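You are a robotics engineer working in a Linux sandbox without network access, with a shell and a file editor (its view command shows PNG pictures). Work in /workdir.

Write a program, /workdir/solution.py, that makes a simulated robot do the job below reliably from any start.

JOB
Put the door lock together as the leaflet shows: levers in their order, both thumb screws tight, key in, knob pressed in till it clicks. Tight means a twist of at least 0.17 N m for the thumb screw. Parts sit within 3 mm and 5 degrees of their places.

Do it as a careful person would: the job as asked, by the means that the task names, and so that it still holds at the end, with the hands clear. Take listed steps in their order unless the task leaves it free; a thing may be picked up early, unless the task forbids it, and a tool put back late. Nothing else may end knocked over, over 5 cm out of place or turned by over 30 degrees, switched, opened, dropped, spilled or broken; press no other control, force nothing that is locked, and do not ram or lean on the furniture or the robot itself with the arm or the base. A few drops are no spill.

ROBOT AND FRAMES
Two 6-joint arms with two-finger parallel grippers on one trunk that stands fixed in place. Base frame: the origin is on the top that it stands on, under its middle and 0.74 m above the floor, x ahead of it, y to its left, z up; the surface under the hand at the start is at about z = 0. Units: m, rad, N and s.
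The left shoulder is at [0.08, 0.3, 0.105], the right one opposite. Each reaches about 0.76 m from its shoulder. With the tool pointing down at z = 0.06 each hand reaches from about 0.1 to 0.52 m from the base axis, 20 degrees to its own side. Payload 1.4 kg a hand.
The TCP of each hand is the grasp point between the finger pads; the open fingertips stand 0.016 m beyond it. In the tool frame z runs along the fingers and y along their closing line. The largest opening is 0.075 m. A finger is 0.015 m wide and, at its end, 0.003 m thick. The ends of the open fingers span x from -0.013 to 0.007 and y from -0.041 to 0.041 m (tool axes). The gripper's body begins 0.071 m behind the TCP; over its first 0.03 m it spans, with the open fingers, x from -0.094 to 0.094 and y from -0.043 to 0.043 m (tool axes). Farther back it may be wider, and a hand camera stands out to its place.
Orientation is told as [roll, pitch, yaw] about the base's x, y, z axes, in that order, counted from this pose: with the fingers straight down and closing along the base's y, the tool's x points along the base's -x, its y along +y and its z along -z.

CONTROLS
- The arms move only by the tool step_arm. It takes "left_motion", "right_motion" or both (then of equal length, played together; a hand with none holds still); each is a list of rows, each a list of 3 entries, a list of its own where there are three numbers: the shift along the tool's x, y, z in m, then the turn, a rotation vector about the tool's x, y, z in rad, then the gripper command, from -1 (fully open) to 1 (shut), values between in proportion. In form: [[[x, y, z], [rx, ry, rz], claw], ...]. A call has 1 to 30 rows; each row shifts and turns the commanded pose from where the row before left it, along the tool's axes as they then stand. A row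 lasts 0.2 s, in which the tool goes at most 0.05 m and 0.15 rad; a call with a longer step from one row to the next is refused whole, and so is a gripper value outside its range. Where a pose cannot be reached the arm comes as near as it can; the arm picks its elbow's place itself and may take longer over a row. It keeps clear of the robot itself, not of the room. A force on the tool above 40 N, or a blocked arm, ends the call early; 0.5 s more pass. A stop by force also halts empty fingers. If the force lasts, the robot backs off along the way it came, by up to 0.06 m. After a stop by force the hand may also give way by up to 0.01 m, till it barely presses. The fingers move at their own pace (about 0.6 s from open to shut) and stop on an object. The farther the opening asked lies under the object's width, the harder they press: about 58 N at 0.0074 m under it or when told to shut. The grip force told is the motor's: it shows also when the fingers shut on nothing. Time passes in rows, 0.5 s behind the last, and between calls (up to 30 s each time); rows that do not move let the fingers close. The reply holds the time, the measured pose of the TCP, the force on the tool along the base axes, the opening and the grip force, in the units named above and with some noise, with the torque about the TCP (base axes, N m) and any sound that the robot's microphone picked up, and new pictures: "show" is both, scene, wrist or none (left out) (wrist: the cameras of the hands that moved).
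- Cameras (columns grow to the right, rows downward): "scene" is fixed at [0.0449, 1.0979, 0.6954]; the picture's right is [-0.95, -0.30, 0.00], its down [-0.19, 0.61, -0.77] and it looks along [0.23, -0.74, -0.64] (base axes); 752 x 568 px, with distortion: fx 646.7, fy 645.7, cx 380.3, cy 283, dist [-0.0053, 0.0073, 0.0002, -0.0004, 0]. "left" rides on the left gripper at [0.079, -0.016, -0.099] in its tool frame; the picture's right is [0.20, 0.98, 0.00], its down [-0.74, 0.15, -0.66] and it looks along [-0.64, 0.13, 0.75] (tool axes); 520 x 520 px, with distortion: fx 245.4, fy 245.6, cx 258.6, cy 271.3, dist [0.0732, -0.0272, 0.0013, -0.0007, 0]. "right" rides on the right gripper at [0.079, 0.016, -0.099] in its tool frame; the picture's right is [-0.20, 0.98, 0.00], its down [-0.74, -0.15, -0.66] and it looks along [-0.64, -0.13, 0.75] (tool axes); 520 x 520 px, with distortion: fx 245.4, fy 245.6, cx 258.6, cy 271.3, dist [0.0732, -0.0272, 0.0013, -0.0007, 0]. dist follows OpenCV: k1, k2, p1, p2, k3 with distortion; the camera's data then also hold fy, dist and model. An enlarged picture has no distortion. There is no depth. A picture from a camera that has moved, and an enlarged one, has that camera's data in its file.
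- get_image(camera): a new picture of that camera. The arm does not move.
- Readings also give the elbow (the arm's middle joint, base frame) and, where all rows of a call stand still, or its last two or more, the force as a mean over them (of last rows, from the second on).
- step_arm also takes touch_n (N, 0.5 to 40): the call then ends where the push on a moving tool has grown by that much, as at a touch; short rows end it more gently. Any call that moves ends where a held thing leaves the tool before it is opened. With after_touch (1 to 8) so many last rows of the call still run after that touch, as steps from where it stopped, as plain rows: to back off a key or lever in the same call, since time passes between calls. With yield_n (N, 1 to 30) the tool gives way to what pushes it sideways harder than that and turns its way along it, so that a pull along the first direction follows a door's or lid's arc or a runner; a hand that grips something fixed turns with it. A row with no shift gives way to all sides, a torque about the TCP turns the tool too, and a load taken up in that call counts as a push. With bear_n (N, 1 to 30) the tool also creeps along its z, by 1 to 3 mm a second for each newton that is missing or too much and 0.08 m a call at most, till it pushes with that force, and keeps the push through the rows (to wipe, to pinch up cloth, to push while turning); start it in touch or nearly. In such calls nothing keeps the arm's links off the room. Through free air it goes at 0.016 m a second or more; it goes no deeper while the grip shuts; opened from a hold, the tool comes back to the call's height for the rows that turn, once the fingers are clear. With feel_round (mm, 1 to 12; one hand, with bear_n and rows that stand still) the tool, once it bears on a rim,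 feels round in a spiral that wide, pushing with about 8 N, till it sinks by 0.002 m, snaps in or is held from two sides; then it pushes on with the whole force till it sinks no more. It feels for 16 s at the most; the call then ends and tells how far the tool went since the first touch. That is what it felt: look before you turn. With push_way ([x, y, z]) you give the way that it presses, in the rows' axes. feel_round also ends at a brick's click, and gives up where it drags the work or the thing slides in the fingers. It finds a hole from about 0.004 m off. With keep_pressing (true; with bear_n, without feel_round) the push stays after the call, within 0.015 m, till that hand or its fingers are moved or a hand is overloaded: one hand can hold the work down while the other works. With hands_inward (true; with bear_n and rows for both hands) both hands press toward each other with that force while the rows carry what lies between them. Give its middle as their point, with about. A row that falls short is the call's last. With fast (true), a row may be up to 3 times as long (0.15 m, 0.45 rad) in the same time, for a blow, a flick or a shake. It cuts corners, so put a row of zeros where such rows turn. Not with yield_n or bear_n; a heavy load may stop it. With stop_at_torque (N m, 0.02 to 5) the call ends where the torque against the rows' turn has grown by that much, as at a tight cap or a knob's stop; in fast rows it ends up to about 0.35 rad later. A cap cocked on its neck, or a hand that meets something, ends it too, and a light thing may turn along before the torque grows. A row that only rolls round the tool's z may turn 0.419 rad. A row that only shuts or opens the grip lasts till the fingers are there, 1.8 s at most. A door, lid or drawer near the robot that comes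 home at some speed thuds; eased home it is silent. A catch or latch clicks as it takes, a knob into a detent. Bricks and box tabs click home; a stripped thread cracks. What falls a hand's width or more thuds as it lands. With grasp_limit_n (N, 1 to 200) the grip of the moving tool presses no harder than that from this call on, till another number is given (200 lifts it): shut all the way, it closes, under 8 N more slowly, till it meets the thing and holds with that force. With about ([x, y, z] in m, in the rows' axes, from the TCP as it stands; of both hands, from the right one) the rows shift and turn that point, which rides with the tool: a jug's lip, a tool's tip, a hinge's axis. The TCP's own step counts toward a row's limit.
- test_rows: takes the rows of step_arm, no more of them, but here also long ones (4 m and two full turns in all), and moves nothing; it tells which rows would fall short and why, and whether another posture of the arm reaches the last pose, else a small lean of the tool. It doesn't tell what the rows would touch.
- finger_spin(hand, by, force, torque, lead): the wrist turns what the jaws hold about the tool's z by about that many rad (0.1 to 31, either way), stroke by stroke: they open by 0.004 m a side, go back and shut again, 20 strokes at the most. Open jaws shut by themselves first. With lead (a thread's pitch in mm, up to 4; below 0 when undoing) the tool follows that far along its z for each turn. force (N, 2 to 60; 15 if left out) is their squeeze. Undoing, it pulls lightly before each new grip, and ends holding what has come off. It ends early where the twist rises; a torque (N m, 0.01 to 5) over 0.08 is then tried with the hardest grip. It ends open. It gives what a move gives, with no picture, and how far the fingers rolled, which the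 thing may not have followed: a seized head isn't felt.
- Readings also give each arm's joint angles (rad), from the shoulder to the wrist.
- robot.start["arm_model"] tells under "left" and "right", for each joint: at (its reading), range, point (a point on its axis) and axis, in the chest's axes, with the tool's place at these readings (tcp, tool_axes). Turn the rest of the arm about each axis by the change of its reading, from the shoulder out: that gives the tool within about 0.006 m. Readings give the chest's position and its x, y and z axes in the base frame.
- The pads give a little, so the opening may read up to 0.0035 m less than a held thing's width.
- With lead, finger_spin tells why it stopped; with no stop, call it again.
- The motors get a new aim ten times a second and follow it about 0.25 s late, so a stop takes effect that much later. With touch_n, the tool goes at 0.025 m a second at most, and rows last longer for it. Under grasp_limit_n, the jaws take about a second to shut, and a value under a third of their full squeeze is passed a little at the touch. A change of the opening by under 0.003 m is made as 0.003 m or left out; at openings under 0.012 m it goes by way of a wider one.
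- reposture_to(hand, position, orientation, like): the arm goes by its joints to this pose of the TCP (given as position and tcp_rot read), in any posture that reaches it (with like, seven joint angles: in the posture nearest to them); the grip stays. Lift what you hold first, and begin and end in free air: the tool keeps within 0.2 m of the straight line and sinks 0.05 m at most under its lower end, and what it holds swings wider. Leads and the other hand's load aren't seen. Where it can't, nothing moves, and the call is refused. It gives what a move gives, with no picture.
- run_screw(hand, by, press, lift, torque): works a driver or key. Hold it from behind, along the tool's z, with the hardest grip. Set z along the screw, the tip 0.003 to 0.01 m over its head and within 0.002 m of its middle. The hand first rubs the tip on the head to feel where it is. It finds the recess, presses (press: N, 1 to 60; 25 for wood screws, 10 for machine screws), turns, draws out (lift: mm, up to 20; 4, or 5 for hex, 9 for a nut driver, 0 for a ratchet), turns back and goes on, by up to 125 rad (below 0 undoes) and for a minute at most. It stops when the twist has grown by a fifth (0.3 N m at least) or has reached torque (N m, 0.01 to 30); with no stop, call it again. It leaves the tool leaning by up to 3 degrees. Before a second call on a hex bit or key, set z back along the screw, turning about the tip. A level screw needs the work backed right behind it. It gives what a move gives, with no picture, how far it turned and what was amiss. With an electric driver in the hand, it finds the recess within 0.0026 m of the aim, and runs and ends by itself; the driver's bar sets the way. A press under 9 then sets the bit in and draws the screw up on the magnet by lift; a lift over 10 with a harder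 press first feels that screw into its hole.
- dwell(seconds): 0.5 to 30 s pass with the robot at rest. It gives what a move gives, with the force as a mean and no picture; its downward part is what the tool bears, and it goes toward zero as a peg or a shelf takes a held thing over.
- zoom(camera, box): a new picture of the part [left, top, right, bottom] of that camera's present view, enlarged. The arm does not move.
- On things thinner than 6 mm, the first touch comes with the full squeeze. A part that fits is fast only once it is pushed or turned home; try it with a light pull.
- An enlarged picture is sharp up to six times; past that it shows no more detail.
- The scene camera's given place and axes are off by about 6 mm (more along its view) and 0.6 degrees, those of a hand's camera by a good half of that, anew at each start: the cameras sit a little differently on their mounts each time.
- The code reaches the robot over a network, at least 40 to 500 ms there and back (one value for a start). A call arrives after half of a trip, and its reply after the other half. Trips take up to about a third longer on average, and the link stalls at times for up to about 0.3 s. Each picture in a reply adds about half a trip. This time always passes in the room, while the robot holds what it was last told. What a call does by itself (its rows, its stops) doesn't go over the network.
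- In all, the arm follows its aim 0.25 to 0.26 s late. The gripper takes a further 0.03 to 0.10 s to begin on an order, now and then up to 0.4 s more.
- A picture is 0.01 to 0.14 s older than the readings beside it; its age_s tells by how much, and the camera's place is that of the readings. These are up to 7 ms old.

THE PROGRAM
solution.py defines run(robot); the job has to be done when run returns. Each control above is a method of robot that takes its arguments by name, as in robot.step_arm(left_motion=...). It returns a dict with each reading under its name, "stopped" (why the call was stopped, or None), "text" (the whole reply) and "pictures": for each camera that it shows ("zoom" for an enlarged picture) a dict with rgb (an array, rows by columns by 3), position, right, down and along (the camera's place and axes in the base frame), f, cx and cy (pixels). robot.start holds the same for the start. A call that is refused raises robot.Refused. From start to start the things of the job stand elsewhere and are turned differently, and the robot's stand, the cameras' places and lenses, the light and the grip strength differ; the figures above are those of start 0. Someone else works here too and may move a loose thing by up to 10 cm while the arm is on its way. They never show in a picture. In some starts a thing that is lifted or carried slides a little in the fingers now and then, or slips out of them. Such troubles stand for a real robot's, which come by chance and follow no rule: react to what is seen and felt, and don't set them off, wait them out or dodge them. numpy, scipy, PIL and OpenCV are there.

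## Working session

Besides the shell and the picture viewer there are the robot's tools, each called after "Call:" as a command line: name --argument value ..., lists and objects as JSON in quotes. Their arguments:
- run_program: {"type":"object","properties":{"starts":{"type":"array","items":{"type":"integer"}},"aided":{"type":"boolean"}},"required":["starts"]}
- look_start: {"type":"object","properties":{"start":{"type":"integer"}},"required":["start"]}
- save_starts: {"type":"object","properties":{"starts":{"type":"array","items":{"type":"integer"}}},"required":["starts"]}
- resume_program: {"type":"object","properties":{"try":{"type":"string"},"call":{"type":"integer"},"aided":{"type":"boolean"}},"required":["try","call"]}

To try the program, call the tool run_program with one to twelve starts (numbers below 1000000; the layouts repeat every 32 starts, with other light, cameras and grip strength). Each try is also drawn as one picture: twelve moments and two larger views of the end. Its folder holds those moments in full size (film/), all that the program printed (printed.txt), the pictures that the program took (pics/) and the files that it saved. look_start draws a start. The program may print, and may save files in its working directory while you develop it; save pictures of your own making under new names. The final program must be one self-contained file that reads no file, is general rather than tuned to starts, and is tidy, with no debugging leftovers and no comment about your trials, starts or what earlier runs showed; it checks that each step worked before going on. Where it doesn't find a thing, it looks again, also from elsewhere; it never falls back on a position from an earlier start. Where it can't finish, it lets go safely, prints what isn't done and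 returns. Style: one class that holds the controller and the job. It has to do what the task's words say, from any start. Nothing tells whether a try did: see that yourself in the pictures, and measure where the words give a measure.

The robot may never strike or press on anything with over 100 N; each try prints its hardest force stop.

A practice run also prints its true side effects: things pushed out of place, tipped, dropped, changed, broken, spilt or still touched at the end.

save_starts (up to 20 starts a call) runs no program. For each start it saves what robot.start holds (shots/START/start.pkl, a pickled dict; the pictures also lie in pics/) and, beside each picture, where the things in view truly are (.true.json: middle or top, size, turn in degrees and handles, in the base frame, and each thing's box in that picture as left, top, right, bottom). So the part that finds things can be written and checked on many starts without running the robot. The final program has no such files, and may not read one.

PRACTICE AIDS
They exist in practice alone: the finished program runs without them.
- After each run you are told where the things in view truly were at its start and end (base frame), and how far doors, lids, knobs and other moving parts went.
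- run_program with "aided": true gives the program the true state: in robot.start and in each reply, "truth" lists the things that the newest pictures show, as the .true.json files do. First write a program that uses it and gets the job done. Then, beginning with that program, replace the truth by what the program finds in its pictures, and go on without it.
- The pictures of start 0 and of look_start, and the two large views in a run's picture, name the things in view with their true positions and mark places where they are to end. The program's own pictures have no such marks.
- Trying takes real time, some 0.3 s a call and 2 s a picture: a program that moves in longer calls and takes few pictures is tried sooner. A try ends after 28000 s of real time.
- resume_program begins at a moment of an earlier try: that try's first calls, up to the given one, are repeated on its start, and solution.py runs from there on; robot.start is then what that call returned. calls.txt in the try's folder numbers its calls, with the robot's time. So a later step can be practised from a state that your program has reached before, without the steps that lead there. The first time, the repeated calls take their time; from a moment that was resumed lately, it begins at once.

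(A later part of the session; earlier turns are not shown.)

```bash
cd /workdir && cat src/p6_work.py
```

```text
    # ------------------------------------------------------------ choosing a grip

    def rate(self, name, tools, openings, rise):
        """What it costs to have the tool at a part in these poses, with these openings, and to come there from so far above."""
        cost = np.full(tools.shape[:-2], np.inf)
        openings = np.round(openings + np.zeros(cost.shape), 3)
        live = np.flatnonzero((tools[..., 2, 2] < -0.25) & (np.abs(tools[..., 2, 1]) < 0.45) & (tools[..., 2, 3] > TABLE))
        if len(live):
            tools, openings = tools.reshape(-1, 4, 4)[live], openings.ravel()[live]
            q, reached = self.solve(tools, margin=0.06)
            above, high = self.solve(pose(rise * Z) @ tools, q)
            room = np.zeros(len(live))
            for opening in np.unique(openings[reached & high]):
                some = reached & high & (openings == opening)
                room[some] = self.clearance(q[some], opening, [name], 0.005)
            edge = np.minimum(np.minimum(q, above) - self.limits[:, 0], self.limits[:, 1] - np.maximum(q, above))
            strain = np.sum(np.maximum(1 - edge / 0.3, 0) ** 2, -1) + (np.arccos(np.clip(-tools[:, 2, 2], -1, 1)) / 0.45) ** 2
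            strain += (np.maximum(0.02 - self.elbow_room(q), 0) / 0.01) ** 2
            cost.ravel()[live] = np.where(room > 0.4 * MM, strain + 2.5 * MM / np.maximum(room, 0.4 * MM) + (tools[:, 2, 1] / 0.15) ** 2, np.inf)
        return cost

    def takings(self, name, place, onward):
        """For each grip, the best way to take a part from a pose: its cost, the tool's pose and the jaws' slack.
        Where room is short, the jaws come down narrower, aslant, off the middle or less deep."""
        part = self.parts[name]
        tools, extra = (place @ part.turns)[:, None] @ part.grips, 0
        if len(part.turns) == 1:
            skews = pose(TIP * Z) @ spun(np.outer((0, -9, 9, -18, 18), X) * DEG) @ pose(-TIP * Z)
            tools = pose(np.outer((0, 1, 1, 2, 2), Z) * 1.5 * MM)[:, None] @ tools @ skews[:, None]
            extra = np.array([0, 1.5, 1.5, 3, 3])[:, None]
        elif name == 'knob':  # the jaws square up its spindle, however it has rolled
            rolls = np.arange(0, 360, 18)
            tools = (place @ spun(np.outer(rolls, Z) * DEG))[:, None] @ part.grips
            extra = np.where((rolls % 90 > 0)[:, None] & (part.widths > 0.02), np.inf, 0)
        each = np.arange(len(part.grips))
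        best = NS(cost=np.full(len(each), np.inf), tool=tools[0].copy(), slack=np.zeros(len(each)))
        tight = [(10, side * aside, up, price) for aside, up, price in ((4, 0, 3), (4.5, 1.5, 5), (6, 1.5, 8), (8, 2, 12)) for side in (1, -1)]
        for slack, aside, up, price in [(14, 0, 0, 0), (6, 0, 0, 1.5)] + tight:
            if (best.cost + onward).min() > price + 5:
                tried = pose(up * MM * Z) @ tools @ pose(aside * MM * Y)
                gaps = (slack,) if aside else (slack, 2)  # the jaws need room to close, too
                costs = np.max([self.rate(name, tried, part.widths + gap * MM, 0.025) for gap in gaps], 0) + extra + price
                gain = costs.min(0) < best.cost
                best.cost[gain], best.tool[gain] = costs.min(0)[gain], tried[costs.argmin(0), each][gain]
                best.slack[gain] = slack * MM
        return best

    def settings(self, name):
        """For each grip, the best way to let a part go in the lock: its cost and the part's pose."""
        part = self.parts[name]
        drops = np.array([0, 1.5, 3, 5] if name == 'spring' or 'lever' in name else [0]) * MM
        rise = pose(part.proud * Z * ('screw' in name))
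        places = (pose(np.outer(drops, Z))[:, None] @ part.seat @ part.turns[::1 + len(part.turns) // 48]).reshape(-1, 4, 4)
        costs = self.rate(name, rise @ places[:, None] @ part.grips, part.widths + self.berth(), self.entry(name, part.seat) + 0.008)
        costs += np.repeat(drops / 0.004, len(places) // len(drops))[:, None]
        return costs.min(0), places[costs.argmin(0)]

    def berth(self):
        """How much the jaws open to let a part go in the lock."""
        return 0.014 if 'cover' in self.seated else 0.005

    def entry(self, name, place):
        """How far above a pose a part is clear of everything."""
        heights = np.arange(0, 0.06, MM)
        near = self.room(carry(pose(np.outer(heights, Z)) @ place, self.parts[name].shape.skin), [name], 0.005).min(1) < 4.2 * MM
        return heights[near].max(initial=2 * MM) - MM

    def stages(self, name, rests):
        """Poses on a free spot of the board in which a part lies in one of these ways."""
        part, places = self.parts[name], []
        spots = np.mgrid[-0.36:0.37:0.015, -0.14:0.15:0.015, 0.003:0.004].reshape(3, -1).T
        free = [distance(shape, carry(inv(place), spots), part.shape.size / 2 + 0.035)
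                for shape, place in self.known(name) if shape is not self.fixed[1][0]]
        free = np.minimum(np.min(free, 0), ((0.4, 0.19) - np.abs(spots[:, :2])).min(1))
        handy = np.abs(norm(spots - self.foot[:3, 3]) - 0.33) / 5 + norm(spots) / 40
        spot = spots[np.argmax(free - handy)] * (1, 1, 0)
        for rest in rests:
            place = pose(spot - np.r_[(rest @ part.shape.middle)[:2], (part.shape.tree.data @ rest[2]).min() - 1.25 * MM], rest)
            places += list(nudged(place, np.outer(np.arange(0, 360, 30) * DEG, np.eye(6)[5]), spot))
        return np.array(places)

    def plan(self, name, failures):
        """How to take a part and where to let it go: in the lock, or first on the board if no one grip serves for both.
        After failures other grips get their turn. Gives None if the hand cannot take the part."""
        part, place = self.parts[name], self.things[name][1]
        setting, goals = self.settings(name)
        ways = self.takings(name, place, setting)
        taking, tools = ways.cost + self.chance.random(len(ways.cost)) * 3 * failures, ways.tool
        final = (ways.cost + setting + part.costs).min() < 14
        if not final:
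            stages = self.stages(name, part.steady)
            between = self.rate(name, stages[:, None] @ part.grips, part.widths + 0.01, 0.025) + part.costs / 2
            onward = setting
            for _ in range(2):
                costs = between + (between + onward).min(1, keepdims=True) + 6
                onward = np.minimum(setting, costs.min(0))
            final = (taking + setting).min() <= (taking + costs.min(0)).min()
            if not final:
                setting, goals = costs.min(0), stages[costs.argmin(0)]
        total = taking + setting + part.costs
        for best in np.argsort(total)[:min(np.isfinite(total).sum(), 25)]:
            if self.allowed(np.array([self.above(tools[best], rise) for rise in (0.045, 0.02, 0)])):
                miss = twist_to(place @ part.turns @ part.grips[best], tools[best], tools[best, :3, 3])
                return NS(name=name, place=place @ part.turns[norm(miss * (9, 9, 9, 1, 1, 1)).argmin()], tool=tools[best], index=best,
                          slack=ways.slack[best], goal=goals[best], final=final)
        return None

    # ------------------------------------------------------------ taking and placing

    def shift(self, goal, pace=0.004, free=True):
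        """Move the tool straight to a pose."""
        return self.glide(self.line_to(goal), pace, free)

    def settle(self, goal):
        """Move the tool straight to a pose in free air and bring it to rest exactly there."""
        self.shift(goal)
        for _ in range(3):
            self.shake(self.solve(goal, self.q)[0])
            if norm((self.tool() - goal)[:3, 3]) < 2 * MM:
                break

    def lift(self, rise):
        """Draw the hand straight up by a vector, making up for the sag under a load."""
        goal = pose(rise) @ self.tool()
        for _ in range(3):
            self.glide(self.solve(pose(np.outer(np.arange(1, 6) / 5, (goal - self.tool())[:3, 3])) @ self.tool(), self.q, firm=0.3)[0], 0.005)
            if (goal - self.tool())[2, 3] < 4 * MM:
                break

    def above(self, tool, rise):
        """Joint angles with the tool so far above a pose, leaning if it must."""
        return self.solve(pose(rise * Z) @ tool, self.solve(tool)[0], firm=0.2, margin=0.05)[0]

    def resight(self, view, name, expected, prior, others):
        """The fit of a part near an expected pose; `prior` holds the doubts in mm and degrees."""
        part = self.parts[name]
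        shown = coiled(view, expected[:3, 3]) if name == 'spring' else view
        return self.track(shown, part.shape, expected, *prior, others)

    def grasp(self, plan):
        """Close the jaws on a part as planned, looking on the way down. Tells whether they hold it."""
        name, part = plan.name, self.parts[plan.name]
        place, tool, pad = plan.place, plan.tool, (TIP - 0.005) * Z
        grip, width = inv(part.grips[plan.index]), part.widths[plan.index]
        self.opening, self.clicked = min(width + plan.slack, WIDE), False
        if not self.travel(self.above(tool, 0.045)):
            return False
        self.anchor(self.look(place[:3, 3], 0.2))
        for rise in (0.014, 0.006):
            view = self.look(carry(place, part.shape.middle), part.shape.size / 2 + 0.025)
            fit = self.resight(view, name, place, ((3, 3, 0.1 if name == 'spring' else 1.5), (2, 2, 3)), self.in_the_way(view, name))
            if fit.score < part.clear:
                return False
            tool = nudged(tool, twist_to(place, fit.pose, carry(tool, pad)) * (1, 1, 1, 0, 0, 1), carry(tool, pad))
            place = fit.pose
            self.note(name, place)
            self.settle(pose(rise * Z) @ tool)
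        self.shift(tool, 0.003, False)
        lying = inv(self.tool()) @ place
        self.set_fingers(0)
        if not self.gripping(width):
            self.let_go(width + plan.slack)
            return False
        ball = width > 0.045  # the jaws square up anything else
        grip = nudged(grip, twist_to(grip, lying, pad) * (1, 0, 1, ball, 1, ball), pad)
        self.held = NS(name=name, shape=part.shape, grip=grip, width=width, sag=0.0, score=0.0, sunk=False)
        self.forget(name)
        return True

    def take(self, plan):
        """Pick a part up and learn how the arm sags under it. Tells whether it is in the hand."""
        if not self.grasp(plan):
            return False
        unloaded, way = self.bias, plan.place[:3, 2] if plan.name == 'key' and plan.place[2, 2] > 0.9 else Z
        self.lift((self.entry(plan.name, self.tool() @ self.held.grip) + 0.016) * way)
        self.settle(self.tool())
        self.held.sag = self.bias - unloaded
        return self.holding()

    def straighten(self, plan):
        """Turn a part to its place where it stands. Tells whether the jaws got hold of it."""
        if self.grasp(plan):
            tool = plan.goal @ inv(self.held.grip)
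            self.shift(tool, 0.002, False)
            self.shake(self.solve(tool, self.q)[0], WRIST, False)
        return self.holding()

    def gripping(self, width):
        return abs(self.gap + MM - width) < min(4 * MM, width / 2)

    def holding(self):
        return self.held is not None and self.gripping(self.held.width)

    def let_go(self, opening):
        """Slacken the arm, open the jaws, a little at first so that nothing rolls off, and draw the hand up."""
        self.bias = self.bias - (self.held.sag if self.held else 0)
        if self.holding():
            self.play(np.linspace(self.command, self.q + self.bias, 4)[1:])
            self.note(self.held.name, self.tool() @ self.held.grip)
            self.set_fingers(self.held.width + 0.005)
        if opening > self.opening + MM:
            self.set_fingers(max(opening, self.gap + 0.004))
        self.held = None
        self.lift(0.03 * Z)

    def see_grip(self, view, doubts):
        """Measure how the part sits in the hand, with ever wider doubts (mm, degrees) while it seems to have slid."""
        held, tool, best = self.held, view.pose @ inv(self.lens()), None
        others = [(shape, inv(tool) @ place) for shape, place in self.in_the_way(view, held.name)]
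        least = self.parts[held.name].clear
        for shift, angle in doubts:
            prior = (shift, 0.3, 0.1 if held.name == 'spring' else shift), (1 + angle / 3, angle, 1 + angle / 3)
            fit = self.resight(altered(view, pose=self.lens()), held.name, held.grip, prior, others)
            best = fit if best is None or fit.score > 1.2 * best.score else best
            if best.score > max(1.3 * least, 0.8 * held.score):
                break
        if best.score > least:
            held.grip, held.score = best.pose, best.score

    def see_held(self):
        shape = self.held.shape
        self.see_grip(self.look(carry(self.tool() @ self.held.grip, shape.middle), shape.size / 2 + 0.015), ((2, 4), (5, 10)))

    def see_twice(self, near):
        """Measure how a part held aslant sits in the hand. The hand camera alone tells its lean poorly, and its turn worse."""
        held, place = self.held, self.tool() @ self.held.grip
        far = self.overlook(carry(place, 0.01 * Z))
        rolls = (0, -10, 10, -20, 20) if held.name == 'knob' else (0,)
        for views in ([far, near], [near])[far is None:]:
            found = self.locate(held.name, views, place @ spun(np.outer(rolls, Z) * DEG))
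            if found is not None:
                fit = refine(views[0], held.shape, found, spread(0.3, (0.3, 0.3, 8)), self.in_the_way(views[0], held.name), (2, 1, 0.7))
                if fit.score > self.parts[held.name].clear:
                    held.grip = inv(self.tool()) @ fit.pose
                    return

    def see_lock(self, view):
        """Correct the arm's model for the present posture by the lock alone, or by the board where the cover hides it."""
        veiled = self.held and self.held.name == 'cover'
        marks, shown = joined(self.fixed if veiled else self.lock(), self.tool()[:3, 3], 0.2), view
        if self.held:
            edges = outline(self.held.shape, view.pose @ inv(self.lens()) @ self.held.grip, view.pose[:3, 3])[0]
            shown = blanked(view, view.mask, edges, 1.3 * px_per_mm(view, marks.middle) + 2)
        fit = refine(shown, marks, np.eye(4), spread(1.5, 0.5), self.apart_from(view, marks), (3, 1.5, 1, 0.7), self.local)
        seen = fit.score > 0.3 and norm(carry(inv(fit.pose) @ self.local, marks.middle) - marks.middle) < 5 * MM
        if seen:
            self.local, view.pose = inv(fit.pose) @ self.local, inv(fit.pose) @ view.pose
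        self.blind = 0 if seen else self.blind + 1
        if self.blind > 20:
            raise Stuck('the lock is no longer seen in its place')
        return seen

    def see_board(self):
        """Note how the board lies under the case, which has some play between its battens."""
        view, marks = self.look(self.case.middle, 0.12), joined(self.fixed[1:], self.case.middle, 0.2)
        if self.see_lock(view):
            fit = refine(view, marks, np.eye(4), spread((1, 1, 0.01), (0.005, 0.005, 0.5)), self.apart_from(view, marks), (2, 1, 0.7))
            if fit.score > 0.4:
                self.fixed[1:] = [(shape, fit.pose @ place) for shape, place in self.fixed[1:]]

    def watch(self):
        """See the lock and the part in the hand in one picture; gives the part's pose."""
        held, view = self.held, self.look(self.case.middle, 0.12)
        aslant = held.name == 'knob' or 'screw' in held.name and held.grip[2, 2] > -0.9
        if not (aslant or held.sunk or held.name == 'spring'):
            self.see_grip(view, ((0.7, 1), (2.5, 4)))
        self.see_lock(view)
        if aslant and not held.sunk:
            self.see_twice(view)
        return self.tool() @ held.grip

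    def over(self, goal, level, q=None):
        """Joint angles that put the held part's foot so far over its goal; only shoulder and wrist are moved for it."""
        q, free, weight = np.array(self.q if q is None else q), (SHOULDER + WRIST) > 0, np.array([1, 1, 1, 0.005, 0.005, 0.05])
        for _ in range(3):
            tool, axes, points = self.arm(q, self.way)
            at = carry(tool @ self.held.grip, self.held.foot)
            miss = twist_to(tool @ self.held.grip, pose(level * Z) @ goal, at)
            q[free] += np.linalg.lstsq(self.jacobian(axes, points, at)[:, free] * weight[:, None], miss * weight, rcond=None)[0]
        return q

    def height(self, goal):
        """How far the held part's foot is seen to stand above its goal."""
        return (carry(self.watch(), self.held.foot) - carry(goal, self.held.foot))[2]

    def line_up(self, goal, sill):
        """Trim the wrist till the shoulder's arc takes the held part through the point so far above its goal."""
        held = self.held
        for trim in range(9):
            height = self.height(goal)
            q = self.over(goal, sill)
            meets = self.arm(np.where(SHOULDER, q, self.q), self.way)[0] @ held.grip
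            if norm((carry(meets, held.sole) - carry(goal, held.sole))[:, :2]).max() > (0.3 + 0.07 * trim) * MM:
                self.shake(q, WRIST)
            elif height < sill + 7 * MM:
                return
            if height > sill + 7 * MM or height < sill + 1.5 * MM:
                self.dip(self.over(goal, sill + 4 * MM)[1], True)

    def sink(self, goal, sill, doubt):
        """Lower the held part by stages, jiggling it where it catches. Gives the height at which it stays, 0 if it is in."""
        proud, caught = self.parts[self.held.name].proud, 0
        height = self.height(goal)
        for _ in range(12):
            level = max(min(height - 6 * MM, sill - 3 * MM), proud - 3 * MM)
            free = self.dip(self.over(goal, level)[1])
            height, caught = self.height(goal), (caught + 1) * (not free)
            self.held.sunk = self.held.name in ('key', 'knob') and height < 0.018
            if height < proud + (-MM, 0.8 * MM, 1.6 * MM + doubt)[caught]:
                return 0.0
            if caught == 2 or not self.holding():
                break
            if caught:
                self.shake(self.over(goal, height), WRIST, False, 4, 0.015)
            else:
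                self.shake(self.over(goal, max(height - 3 * MM, 0)), WRIST, False)
        return height

    def lower(self, goal, misses):
        """Lower the held part to a pose from above, lining it up by sight. Tells whether it got there.
        Where it catches, it is tried on a spiral round the pose, which goes on after so many earlier misses."""
        held, part = self.held, self.parts[self.held.name]
        heights = carry(goal, held.shape.skin)[:, 2]
        held.sole = held.shape.skin[heights < heights.min() + 2 * MM]
        held.foot, sill = (held.sole.min(0) + held.sole.max(0)) / 2, part.sill - (goal - part.seat)[2, 3]
        square = pose(0.016 * Z * (held.name == 'knob')) @ goal  # the shoulder's arc leans the part, except here
        for _ in range(3):
            grip = held.grip
            hover = self.over(goal, max(sill, self.entry(held.name, goal) - 2 * MM) + 0.009, self.solve(square @ inv(grip), self.q)[0])
            self.glide(hover[None], 0.005)
            self.shake(hover)
            self.watch()
            if norm(turn_of(held.grip @ inv(grip))) < 3 * DEG:
                break
        aim, rim = goal, sill - 4 * MM
        for attempt in range(5):
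            if not self.holding():
                break
            lead = part.lead * (1 + attempt / 3)
            self.line_up(pose(lead * np.sign(sill - rim)) @ aim, sill)
            sill = self.sink(pose(-lead) @ aim, sill, 0.3 * MM * attempt)
            if not sill:
                return True
            aim = pose(0.5 * MM * (misses + attempt) ** 0.6 * turn(2.4 * (misses + attempt) * Z)[:, 0]) @ goal
            self.dip(self.over(aim, sill + 4 * MM)[1], True)
        return False

    def insert(self, goal):
        """Bring the held part to a pose, starting over where it jams. Tells whether it got there."""
        held = self.held
        for misses in (0, 4, 8):
            if self.travel(self.above(goal @ inv(held.grip), self.entry(held.name, goal) + 0.018)) and self.holding():
                self.anchor(self.look(self.case.middle, 0.16), 4, 1.5)
                self.see_held()
                if self.lower(goal, misses):
                    return True
            if not self.holding():
                break
            held.sunk = False
            self.lift((self.entry(held.name, self.tool() @ held.grip) + 0.012) * Z)
        return False

    def put_down(self, goal=None):
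        """Set the held part down on the board and let it go, in the handiest pose if none is given."""
        held, part = self.held, self.parts[self.held.name]
        if goal is None:
            steady = (self.stages(held.name, part.steady)[:, None] @ part.turns).reshape(-1, 4, 4)
            stages = np.vstack([self.stages(held.name, [(self.tool() @ held.grip)[:3, :3]]), steady])
            costs = self.rate(held.name, stages @ inv(held.grip), held.width + 0.01, 0.025)
            costs[:-len(steady)] += 50  # as it is held, if no steady way is within reach
            goal = stages[costs.argmin()]
        if any(self.holding() and self.travel(self.above(goal @ inv(held.grip), 0.03)) for _ in range(2)):
            self.anchor(self.look(goal[:3, 3], 0.2))
            self.see_held()
            self.settle(pose(0.009 * Z) @ goal @ inv(held.grip))
            self.shift(pose(-2 * MM * Z) @ goal @ inv(held.grip), 0.002, False)
        self.let_go(held.width + 0.018)

    def locate(self, name, views, guesses):
        """The pose of a part that fits best to some views, starting from each guess; or None."""
        part, found = self.parts[name], []
        for place in guesses:
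            prior, scores = spread(1.5, 2, part.sway), []
            for k, view in enumerate(views + views[:-1]):
                shown = coiled(view, place[:3, 3]) if name == 'spring' else view
                fit = refine(shown, part.shape, place, prior, self.in_the_way(view, name), (3, 1.5, 1, 0.7)[k // len(views):])
                place, prior = fit.pose, loosened(fit.info, spread(0.3, 0.2, part.sway))
                scores.append(fit.score)
            found.append((np.mean(scores[-len(views):]), place))
        score, place = max(found, key=lambda each: each[0])
        return place if score > part.clear else None

    def sits(self, name, proud, leeway):
        """Look whether a part sits in its place, or at most so far above it; in doubt, look from other sides too."""
        part, left, views, place = self.parts[name], self.things[name][1], [], None
        middle = carry(part.seat, part.shape.middle)
        seat = part.seat @ part.turns[norm(twist_to(part.seat @ part.turns, left, middle)[:, 3:]).argmin()]
        guesses = seat, left, pose(0.004 * Z) @ seat
        if name == 'spring':  # or it leans on the latch bolt
            guesses = seat, nudged(seat, np.array([0, 0, 0, 0, -27 * DEG, 0]), middle - 0.013 * X)
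        for attempt in range(3):
            view = self.view_of(middle, 0.2, 0.12, 35, views, [name]) if attempt else self.look(self.case.middle, 0.12)
            if view and (self.anchor(view) if attempt else self.see_lock(view)):
                views.append(view)
                place = self.locate(name, views, guesses)
                if place is not None:
                    self.note(name, place)
                    miss = twist_to(seat, place, middle)
                    miss[2] -= np.clip(miss[2], -2.5 * MM * (name == 'cover'), proud)  # the cover's rim is easily taken for the case's
                    miss *= (0.7, 0.7, 1, 0.6, 0.6, 1) if name == 'key' else 1  # it leans in its hole
                    miss[0] *= 0.4 if name == 'spring' else 1  # its ends are seen poorly, and are hemmed in
                    tilt = norm(np.cross(seat[:3, 2], place[:3, 2])) if part.fold == np.inf else norm(miss[3:])
                    if norm(miss[:3]) < 2.2 * MM * leeway and tilt < 4 * DEG * leeway:
                        self.note(name, pose(np.clip((place - seat)[2, 3], 0, proud) * Z) @ seat)
                        return True
        if place is None:
            self.forget(name)
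        return False

    def fit_part(self, name):
        """Put a part in its place, finding it again and taking it anew where that is needed."""
        part, last, failures = self.parts[name], None, 0
        for _ in range(8):
            if name not in self.things:
                part.sure = part.clear * max(1.2, 1 + 0.2 * failures)
                self.find_parts(last)
            if name not in self.things:
                raise Stuck(f'the {name} was not found')
            last, plan = carry(self.things[name][1], part.shape.middle), self.plan(name, failures)
            caught = name == 'key' and norm(last - carry(part.seat, part.shape.middle)) < 0.006  # its bit is under the cover
            taken = plan is not None and (self.straighten(plan) if caught else self.take(plan))
            if taken and not (plan.final or caught):
                self.put_down(plan.goal)
            elif taken and (caught or self.insert(plan.goal)):
                self.let_go(self.held.width + self.berth())
                if self.sits(name, part.proud + 2 * MM * (part.proud > 2 * MM), min(1 + 0.15 * failures, 1.4)):
                    self.seated.append(name)
                    self.see_board()
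                    return
            elif self.holding():
                self.put_down()
            else:
                self.forget(name)
                if self.held:
                    self.let_go(WIDE / 2)
            failures += not taken or plan.final
            last = self.tool()[:3, 3] if taken else last
        raise Stuck(f'the {name} would not go into its place')
```

```bash
cd /workdir && cat src/p4_ctrl.py src/p7_job.py
```

```text
# ---------------------------------------------------------------- the robot at work

JOINTS = [0, 1, 3, 4, 5, 6]
MID = np.array([0, 0.4, 1.5, 1.2, 1.57, 0])
SHOULDER, WRIST = np.array([(0, 1, 0, 0, 0, 0), (0, 0, 0, 1, 1, 1)])
DRAG = np.array([5, 14, 14, 10, 12, 12]) * 1e-3  # how far a moving joint trails its command
SHAKE = np.array([7, 18, 18, -13, 15, 14]) * 1e-3  # a change of command that just frees a resting joint
STIFFNESS = np.array([80, 80, 80, 10, 10, 10])  # N m a radian
WIDE = 0.075
TIGHT = 0.21  # the twist (N m) from which a screw counts as tight, with room for the reading's noise
FIELD = np.array([(0.07, -0.1), (0.65, 0.82)])  # the part of the table that is searched
REACH = 0.59  # how far from its shoulder the left arm can pick a thing up
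BALLS = np.array([(0, 45, 5, 19), (0, -45, 5, 19), (-74, 42, -85, 56), (-74, -42, -85, 56), (-22, 42, -75, 56), (-22, -42, -75, 56),
                  (77, -16, -99, 30), (-44, 0, -170, 40)]) * MM  # about the room that the robot keeps between its hand and itself
# Likely size of the arm's flaws. Per joint: offset, gain, give under weight, play; then the stand's and camera's pose.
FLAWS = np.array([[40, 30, 30, 40, 30, 50], [3, 8, 8, 10, 4, 3], [1, 20, 20, 150, 150, 10], [3, 1, 1, 1, 1.5, 1.5],
                  [30, 30, 10, 15, 25, 50], [3.5, 3.5, 3.5, 5, 5, 5]]) * 1e-3


class Stuck(Exception):
    """The job cannot go on."""


class Locksmith:
    def __init__(self, robot):
        self.robot, self.chance = robot, np.random.default_rng(0)
        start = robot.start
        model = start['arm_model']['left']
        chest = pose(start['chest position'], np.array(start['chest axes']).T)
        self.rest, self.limits = np.array(model['at'])[JOINTS], np.array(model['range'])[JOINTS]
        self.axes = unit(np.array(model['axis'])[JOINTS]) @ chest[:3, :3].T
        self.points = carry(chest, np.array(model['point'])[JOINTS])
        self.flange = chest @ pose(model['tcp'], squared_up(np.array(model['tool_axes']).T))
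        self.screws = np.zeros((6, 4, 4))
        self.screws[:, :3, :3] = np.cross(np.eye(3), self.axes[:, None])
        self.screws[:, :3, 3] = np.cross(self.points, self.axes)
        self.stand, self.local, self.flaws, self.sightings = pose((0, 0, TABLE)), np.eye(4), np.zeros((6, 6)), []
        self.way, self.bias, self.opening, self.held, self.blind = np.zeros(6), np.zeros(6), WIDE, None, 0
        self.clicked = self.astray = False
        self.read(start)
        self.command = self.home = self.q
        self.mount = inv(self.chain(self.q)[0]) @ pose_of(start['pictures']['left'])
        self.mount_seen, self.scene, self.foot = (np.zeros(6), np.zeros((6, 6))), None, None
        self.fingers = [finger_shape(side) for side in (1, -1)]
        self.body = block(-95, 10, -45, 45, -101, -68)
        self.case = build(case_solids(), pitch=1.8)
        self.parts, self.things, self.merits, self.fixed, self.seated = lock_parts(), {}, {}, [], []
        self.bounds, self.floor = [], 0.09  # the hand keeps high up till it is known what lies on the table

    # ------------------------------------------------------------ the arm's model

    def chain(self, q):
        """The tool's pose and the joints' axes and points, as the arm itself reckons them."""
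        link, axes, points = np.eye(4), [], []
        for i, screw in enumerate(self.screws):
            angle = (q[..., i] - self.rest[i])[..., None, None]
            link = link @ (np.eye(4) + np.sin(angle) * screw + (1 - np.cos(angle)) * (screw @ screw))
            axes.append(link[..., :3, :3] @ self.axes[i])
            points.append(carry(link, self.points[i]))
        return link @ self.flange, np.stack(axes, -2), np.stack(points, -2)

    def arm(self, q, way=0, flaws=None):
        """The same as they truly lie in the lock's frame, by the flaws known so far."""
        offset, gain, give, play, stand, _ = np.moveaxis(self.flaws if flaws is None else flaws, -2, 0)
        tool, axes, points = self.chain(q)
        lever = np.sum(np.cross(points - carry(tool, (-0.04, 0, -0.09))[..., None, :], Z) * axes, -1)
        tool, axes, points = self.chain(q + offset + gain * (q - MID) + give * lever + play * way)
        stand = self.local @ self.stand @ pose(stand[..., :3], turn(stand[..., 3:]))
        return stand @ tool, axes @ np.swapaxes(stand[..., :3, :3], -1, -2), carry(stand, points)

    def tool(self):
        return self.arm(self.q, self.way)[0]

    def lens(self, flaws=None):
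        """The camera's true pose on the hand."""
        mount = (self.flaws if flaws is None else flaws)[..., 5, :]
        return nudged(self.mount, mount, self.mount[:3, 3])

    @staticmethod
    def jacobian(axes, points, at):
        return np.swapaxes(np.concatenate([np.cross(axes, at[..., None, :] - points), axes], -1), -1, -2)

    def solve(self, goals, seed=None, model=None, firm=1.0, margin=0.03):
        """Joint angles for tool poses and whether they reach them; with `firm` < 1 the tool's lean may give way."""
        model = model or self.arm
        if seed is None:
            _, axes, points = model(MID)
            out = carry(goals, (-0.044, 0, -0.165)) - points[0]
            heading = np.arctan2(np.sum(out * axes[1], -1), out @ np.cross(axes[1], Z))
            side = (turn(heading[..., None] * Z) @ axes[1])[..., None, :] @ goals[..., :3, :3]
            seed = MID + heading[..., None] * np.eye(6)[0] * np.sign(axes[0, 2])
            seed[..., 5] = np.arctan2(side[..., 0, 0], side[..., 0, 1]) * -np.sign(axes[5, 2])
        low, high = self.limits[:, 0] + margin, self.limits[:, 1] - margin
        q, weight = np.clip(seed + np.zeros(goals.shape[:-2] + (6,)), low, high), np.repeat([1, 0.2 * firm], 3)
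        for _ in range(16):
            tool, axes, points = model(q)
            miss = np.concatenate([(goals - tool)[..., :3, 3], turn_of(goals @ inv(tool))], -1) * weight
            if np.abs(miss).max() < 1e-6:
                break
            rates = self.jacobian(axes, points, tool[..., :3, 3]) * weight[:, None]
            for _ in range(2):
                back = np.swapaxes(rates, -1, -2)
                step = np.linalg.solve(back @ rates + 1e-5 * np.eye(6), back @ miss[..., None])[..., 0]
                rates = rates * ~((q <= low) & (step < 0) | (q >= high) & (step > 0))[..., None, :]
            q = np.clip(q + step / np.maximum(np.abs(step).max(-1, keepdims=True) / 0.4, 1), low, high)
        return q, norm(miss) < 0.3 * MM

    def calibrate(self):
        """Fit the arm's flaws to all sightings of the lock and of the fingers."""
        q, way, seen, pivot, weight = (np.array(v) for v in zip(*self.sightings[:12], *self.sightings[12:][-60:]))
        for _ in range(3):
            trials = self.flaws + np.vstack([np.zeros(36), 1e-5 * np.eye(36)]).reshape(37, 1, 6, 6)
            miss = twist_to(self.arm(q, way, trials)[0] @ self.lens(trials), seen, pivot)
            miss = (weight @ miss[..., None])[..., 0]
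            miss = (miss / np.sqrt(1 + np.sum(miss[0] ** 2, -1, keepdims=True) / 30)).reshape(37, -1)
            rates, prior = (miss[0] - miss[1:]) / 1e-5, np.diag(FLAWS.ravel() ** -2.0)
            pull = -prior @ self.flaws.ravel()
            prior[30:, 30:] += self.mount_seen[1]
            pull[30:] += self.mount_seen[1] @ (self.mount_seen[0] - self.flaws[5])
            self.flaws = self.flaws + np.linalg.solve(rates @ rates.T + prior, rates @ miss[0] + pull).reshape(6, 6)

    # ------------------------------------------------------------ moving

    def read(self, reply):
        self.reply, self.q = reply, np.array(reply['left_joint angles'])[JOINTS]
        self.gap = reply['left_finger_gap']
        self.clicked |= any(sound in reply.get('text', '').partition('heard')[2] for sound in ('click', 'snap'))

    def rows(self, line):
        """The steps of the tool between joint angles."""
        tools = self.chain(np.array(line))[0]
        steps = inv(tools[:-1]) @ tools[1:]
        return [[step[:3, 3].tolist(), spin.tolist(), 1 - 2 * self.opening / WIDE] for step, spin in zip(steps, turn_of(steps))]

    def play(self, commands, **limits):
        """Send joint commands, one a row. Tells whether all were carried out."""
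        line = [self.command]
        for command in np.clip(commands, self.limits[:, 0] + 0.002, self.limits[:, 1] - 0.002):
            line += list(np.linspace(line[-1], command, int(self.stride(line[-1], command) / 0.045) + 2)[1:])
        for first in range(0, len(line) - 1, 30):
            self.read(self.robot.step_arm(left_motion=self.rows(line[first:first + 31]), **limits))
            self.command = line[first:first + 31][-1]
            if self.reply['stopped'] or 'out of reach' in self.reply['text']:
                self.command, self.astray = self.q + self.bias, True
                return False
        return True

    def stride(self, a, b):
        """The length of a step between joint angles: the tool's shift, or its turn at 0.32 m a radian."""
        step = inv(self.chain(a)[0]) @ self.chain(b)[0]
        return np.maximum(norm(step[..., :3, 3]), 0.32 * norm(turn_of(step)))

    def resync(self):
        """After the robot has changed its own command, give it a known one. This needs free air."""
        command = np.clip(self.q + self.bias, self.limits[:, 0] + 0.01, self.limits[:, 1] - 0.01)
        tool = self.chain(command)[0]
        try:
            self.read(self.robot.reposture_to(hand='left', position=tool[:3, 3].tolist(), like=np.insert(command, 2, 0).tolist(),
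                                              orientation=Rotation.from_matrix(tool[:3, :3] * (-1, 1, -1)).as_euler('xyz').tolist()))
            self.command, self.astray = command, False
        except self.robot.Refused:
            pass

    def glide(self, path, pace, free=True, **limits):
        """Follow joint angles at so many m a row, leading each joint by its drag. In free air, learn its sag."""
        path = np.vstack([self.q, path])
        rows = np.r_[0, np.cumsum(self.stride(path[:-1], path[1:]) / pace + 1e-9)]
        times = np.linspace(0, rows[-1], int(np.ceil(rows[-1])) + 1)
        line = np.stack([np.interp(times, rows, column) for column in path.T], 1)
        lead = np.tanh(np.diff(line, axis=0) / 0.002)
        lead = np.vstack([lead[:1], (lead[1:] + lead[:-1]) / 2, lead[-1:]])
        done = self.play(line + self.bias + DRAG * lead, **limits)
        self.way = np.where(np.abs(lead[-1]) > 0.5, np.sign(lead[-1]), self.way)
        if done and free:
            self.learn(path[-1], 0.35 * (np.abs(lead[-1]) > 0.9))
        return done

    def learn(self, aim, gain):
        """Take up a share of each joint's miss, and most of what friction cannot account for."""
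        miss = aim - self.q
        self.bias = self.bias + gain * miss + np.sign(miss) * np.maximum(np.abs(miss) - np.where(gain, 0.007, 1.5 * DRAG), 0) * (1 - gain)

    def shake(self, aim, joints=1, free=True, size=2.3, press=0.0):
        """Bring joints to rest at their aims by a dying quiver, which takes the friction out. Else the shoulder only presses."""
        sizes = np.linspace(size, 1, 8) * (-1) ** np.arange(8)
        still = np.where(SHOULDER, self.q + self.bias + press, self.command)
        self.play(np.where(joints, aim + self.bias, still) + np.outer(np.r_[sizes, 0], SHAKE * joints))
        self.way = self.way * (1 - joints)
        if free:
            self.learn(np.where(joints, aim, self.q), (0.4 + 0.3 * WRIST) * joints)

    def dip(self, angle, free=False):
        """Turn the shoulder alone, which raises or lowers the hand along a true arc. Tells whether nothing held it back."""
        start, way = self.q, np.sign(angle - self.q[1])
        lead = self.bias[1] + way * DRAG[1]
        end = self.q[1] + lead
        while (angle - self.q[1]) * way > 0.003:
            ahead = (end - lead - self.q[1]) * way
            if ahead > 0.02 or self.reply['stopped']:
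                return False
            end += way * np.clip((angle - self.q[1]) * way, 0.006, 0.1 if free else max(0.026 - ahead, 0.006))
            command = np.where(SHOULDER, end, self.command)
            self.play(np.linspace(self.command, command, int(norm(command - self.command) / 0.012) + 2)[1:])
            if (self.chain(self.q)[0] - self.chain(np.where(SHOULDER, self.q, start))[0])[2, 3] > 2 * MM and not free:
                return False  # a leaning wrist gives way instead
        return True

    def line_to(self, goal, count=6):
        """Joint angles along the straight way of the tool to a pose."""
        here = self.tool()
        way = twist_to(here, goal, here[:3, 3])
        return self.solve(nudged(here, np.outer(np.arange(1, count + 1) / count, way), here[:3, 3]), self.q, margin=0.01)[0]

    def set_fingers(self, opening, **limits):
        self.opening = float(np.clip(opening, 0, WIDE))
        self.play([self.command] * 3, **limits)

    # ------------------------------------------------------------ keeping clear

    def known(self, *skip):
        """All things (shape, pose) that are known to lie on the table."""
        return self.fixed + [thing for name, thing in self.things.items() if name not in skip]

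    def room(self, points, skip=(), most=0.03, floor=TABLE):
        """How far points lie from the table and the known things, up to a limit."""
        flat = points.reshape(-1, 3)
        out, low, high = np.minimum(flat[:, 2] - floor, most), flat.min(0), flat.max(0)
        for shape, place in self.known(*skip) + self.bounds:
            middle = carry(place, shape.middle)
            if norm(np.maximum(np.maximum(low - middle, middle - high), 0)) < shape.size / 2 + most:
                out = np.minimum(out, distance(shape, carry(inv(place), flat), most))
        return out.reshape(points.shape[:-1])

    def clearance(self, q, opening, skip=(), most=0.012, load=None):
        """The least room round the hand, the wrist and a load (points in the tool's frame) at joint angles."""
        tool, axes, points = self.arm(q)
        hand = hand_points(round(opening, 3))
        wrist = np.stack([points[..., 3, :], points[..., 4, :] + 0.03 * axes[..., 4, :], points[..., 5, :]], -2)
        fine, out = hand[:, 3] < 6 * MM, self.room(wrist, skip, 0.045 + most, self.floor).min(-1) - 0.045
        for some in (hand[fine], hand[~fine]):
            out = np.minimum(out, (self.room(carry(tool, some[:, :3]), skip, most + some[:, 3].max(), self.floor) - some[:, 3]).min(-1))
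        if load is not None:
            out = np.minimum(out, self.room(carry(tool, load), skip, most).min(-1))
        return np.minimum(out, most)

    def elbow_room(self, q):
        """About how far the hand keeps from the shoulder, the upper arm and the robot's pole."""
        tool, _, points = self.chain(q)
        balls, foot, out = carry(tool, BALLS[:, :3]), self.points[0] * (1, 1, 0), np.inf
        for a, b, radius in ((foot, foot + 0.08 * Z, 0.06), (points[..., 1:2, :], points[..., 2:3, :], 0.03), (0 * X, 0.4 * Z - 0.2 * X, 0.05)):
            share = np.clip(np.sum((balls - a) * (b - a), -1) / norm(b - a) ** 2, 0, 1)[..., None]
            out = np.minimum(out, (norm(balls - a - share * (b - a)) - BALLS[:, 3]).min(-1) - radius)
        return out

    def allowed(self, path):
        """Whether the robot would follow these joint angles; it is asked only where the hand comes near its body."""
        if self.elbow_room(path).min() > 0.025:
            return True
        line = np.vstack([self.command, path[::-1][::1 + len(path) // 30][::-1] + self.bias])
        return 'fall short' not in self.robot.test_rows(left_motion=self.rows(line))['text']

    def ways_to(self, goal):
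        """Paths to joint angles, from the straight one to ever higher and wider ones."""
        ends = np.array([self.q, goal])
        tools, _, points = self.arm(ends)
        out = (tools[:, :3, 3] - points[:, 0]) * (1, 1, 0)
        easier = unit(out) * (np.clip(norm(out), 0.27, np.maximum(norm(out) - 0.06, 0.3)) - norm(out))[:, None]
        for height in (-1, 0.05, 0.07, 0.09, 0.115, 0.14, 0.17, 0.21):
            for drawn in (0 * easier, easier)[:1 + (height > 0.06)]:
                rise = np.maximum(height - tools[:, 2, 3], 0)[:, None] * Z
                via = self.solve(pose([0.5 * rise + drawn * (norm(out) < 0.27)[:, None] / 4, rise + drawn]) @ tools, ends, firm=0.2)[0]
                marks = np.array([ends[0], via[0, 0], via[1, 0], via[1, 1], via[0, 1], ends[1]])
                counts = (self.stride(marks[:-1], marks[1:]) / 0.012).astype(int) + 2
                yield np.vstack([marks[:1]] + [np.linspace(a, b, n)[1:] for a, b, n in zip(marks, marks[1:], counts)])

    def travel(self, goal):
        """Go to joint angles by the lowest way that keeps clear of everything, also of things that may have been moved."""
        if np.abs(self.bias).max() > (0.15 if self.held else 0.03):  # more than sag: the reckoning of the command has drifted
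            self.bias, self.astray = np.zeros(6) + (self.held.sag if self.held else 0), True
        if self.astray:
            self.resync()
        self.local, best = np.eye(4), None
        load = carry(self.held.grip, thinned(self.held.shape.skin, 5 * MM)) if self.held else None
        for path in self.ways_to(goal):
            room = self.clearance(path, max(self.gap, self.opening), most=0.025, load=load)
            gone = np.r_[0, np.cumsum(self.stride(path[:-1], path[1:]))]
            left, lowest = gone[-1] - gone, carry(self.arm(path)[0], TIP * Z[None] if load is None else load)[..., 2].min(1)
            spare = min((room - np.minimum(np.minimum(room[0] + 0.15 * gone, room[-1] + 0.15 * left) - MM, 0.014)).min(),
                        (lowest - np.minimum(np.minimum(lowest[0] + 0.3 * gone, lowest[-1] + 0.3 * left) - 0.01, 0.04)).min())
            if (best is None or spare > best[0]) and spare > -0.03 and self.allowed(path[1:]):
                best = spare, path, np.minimum(0.004 + 1.3 * room, 0.012 + 0.6 * np.minimum(gone, left))
                if spare >= 0:
                    break
        return best is not None and self.glide(best[1][1:], np.clip(best[2][1:], 0.005, 0.028 if self.held else 0.038))


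    # ------------------------------------------------------------ tightening and pressing

    def upright(self, tip):
        """The tool's pose with the fingers straight down, their tips at a point and the wrist unrolled."""
        tools = pose(tip + TIP * Z) @ spun(np.outer(np.arange(0, 360, 5) * DEG, Z)) @ spun(np.pi * Y)
        q, reached = self.solve(tools)
        return tools[np.argmin(np.abs(q[:, 5]) + 9 * ~reached)]

    def come_over(self, tool, opening):
        """Bring the empty hand to rest just above a pose at the lock, checking by sight."""
        self.opening = opening
        if not any(self.travel(self.above(tool, rise)) for rise in (0.03, 0.04)):
            raise Stuck('the hand found no way to the lock')
        self.anchor(self.look(self.case.middle, 0.15))
        self.settle(pose(0.014 * Z) @ tool)
        self.see_lock(self.look(self.case.middle, 0.12))
        self.settle(pose(0.005 * Z) @ tool)

    def tighten(self, name):
        """Turn a screw down in strokes till the jaws slip on its head with enough twist. Tells whether it got tight."""
        arc = self.upright(carry(self.parts[name].seat, 0.0167 * Z)) @ spun(np.outer(np.linspace(-1.65, 1.65, 34), Z))
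        self.come_over(arc[0], 0.034)
        self.shift(arc[0], 0.003, False)
        path, twists, idle, squeeze, tight = self.solve(arc)[0], [0.0], [], 40, False
        for stroke in range(24):
            if stroke:
                self.set_fingers(0, grasp_limit_n=squeeze if stroke > 2 else 15)
            self.glide(path[1:], 0.04, False)
            stopped = self.reply['stopped']
            (twists if stroke else idle).append(self.reply['left_wrist_torque'][2])  # idle strokes show the arm's own friction
            self.set_fingers(0.034, grasp_limit_n=200)
            friction = np.mean(np.abs(idle))
            tight = stroke > 3 and sorted(twists)[-2] - friction > TIGHT
            if tight or stopped:
                break
            squeeze += 8 * bool(TIGHT / 2 < twists[-1] - friction < TIGHT)
            self.glide(path[-2::-1], 0.042, False)
            idle.append(self.reply['left_wrist_torque'][2])
            self.shake(path[0])
        self.lift(0.03 * Z)
        return tight

    def press(self, name):
        """Press on a part's top with the fingertips, ever harder, till it clicks. Tells whether it did."""
        shape, place = self.things[name]
        tool = self.upright(carry(place, shape.high[2] * Z))
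        self.come_over(tool, 0.012)
        self.shift(pose(-2 * MM * Z) @ tool, 0.002, False)
        rest = self.command
        _, axes, points = self.arm(self.q)
        give = -self.jacobian(axes, points, carry(tool, TIP * Z))[2] / STIFFNESS
        for force in range(8, 37, 4):
            if not self.play(np.linspace(self.command, rest + force * give, 5)[1:]) or self.clicked:
                break
        if not self.astray:
            self.play(np.linspace(self.command, rest, 9)[1:])
        self.lift(0.025 * Z)
        return self.clicked

    # ------------------------------------------------------------ the job

    def fasten(self, name):
        """Tighten a screw that is set in; set it in anew if it does not take."""
        for _ in range(3):
            if self.tighten(name):
                self.note(name, self.parts[name].seat)
                return
            if not self.sits(name, 7 * MM, 1.4):
                self.seated.remove(name)
                self.fit_part(name)
        raise Stuck(f'the {name} would not get tight')

    def click_in(self, name):
        if not (self.clicked or self.press(name) or self.press(name)):
            raise Stuck(f'the {name} did not click')

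    def withdraw(self):
        """Set down what the hand holds and take the hand away from the lock."""
        if self.holding():
            self.lift((self.entry(self.held.name, self.tool() @ self.held.grip) + 0.012) * Z)
            self.put_down()
        self.held = None
        self.travel(self.home)

    def work(self):
        steps = [(f'put in the {name}', self.fit_part, name) for name in self.parts]
        steps[-2:-2] = [(f'tighten the {name}', self.fasten, name) for name in ('first screw', 'second screw')]
        steps.append(('press the knob in', self.click_in, 'knob'))
        try:
            self.find_lock()
            self.find_leaflet()
            self.find_parts()
            while steps:
                _, step, name = steps[0]
                step(name)
                steps.pop(0)
            print('The lock is put together.')
        except (Stuck, self.robot.Refused) as trouble:
            print(f'Stopped: {trouble}. Not done: ' + ', '.join(step[0] for step in steps) + '.')
        self.withdraw()


def run(robot):
    Locksmith(robot).work()
```

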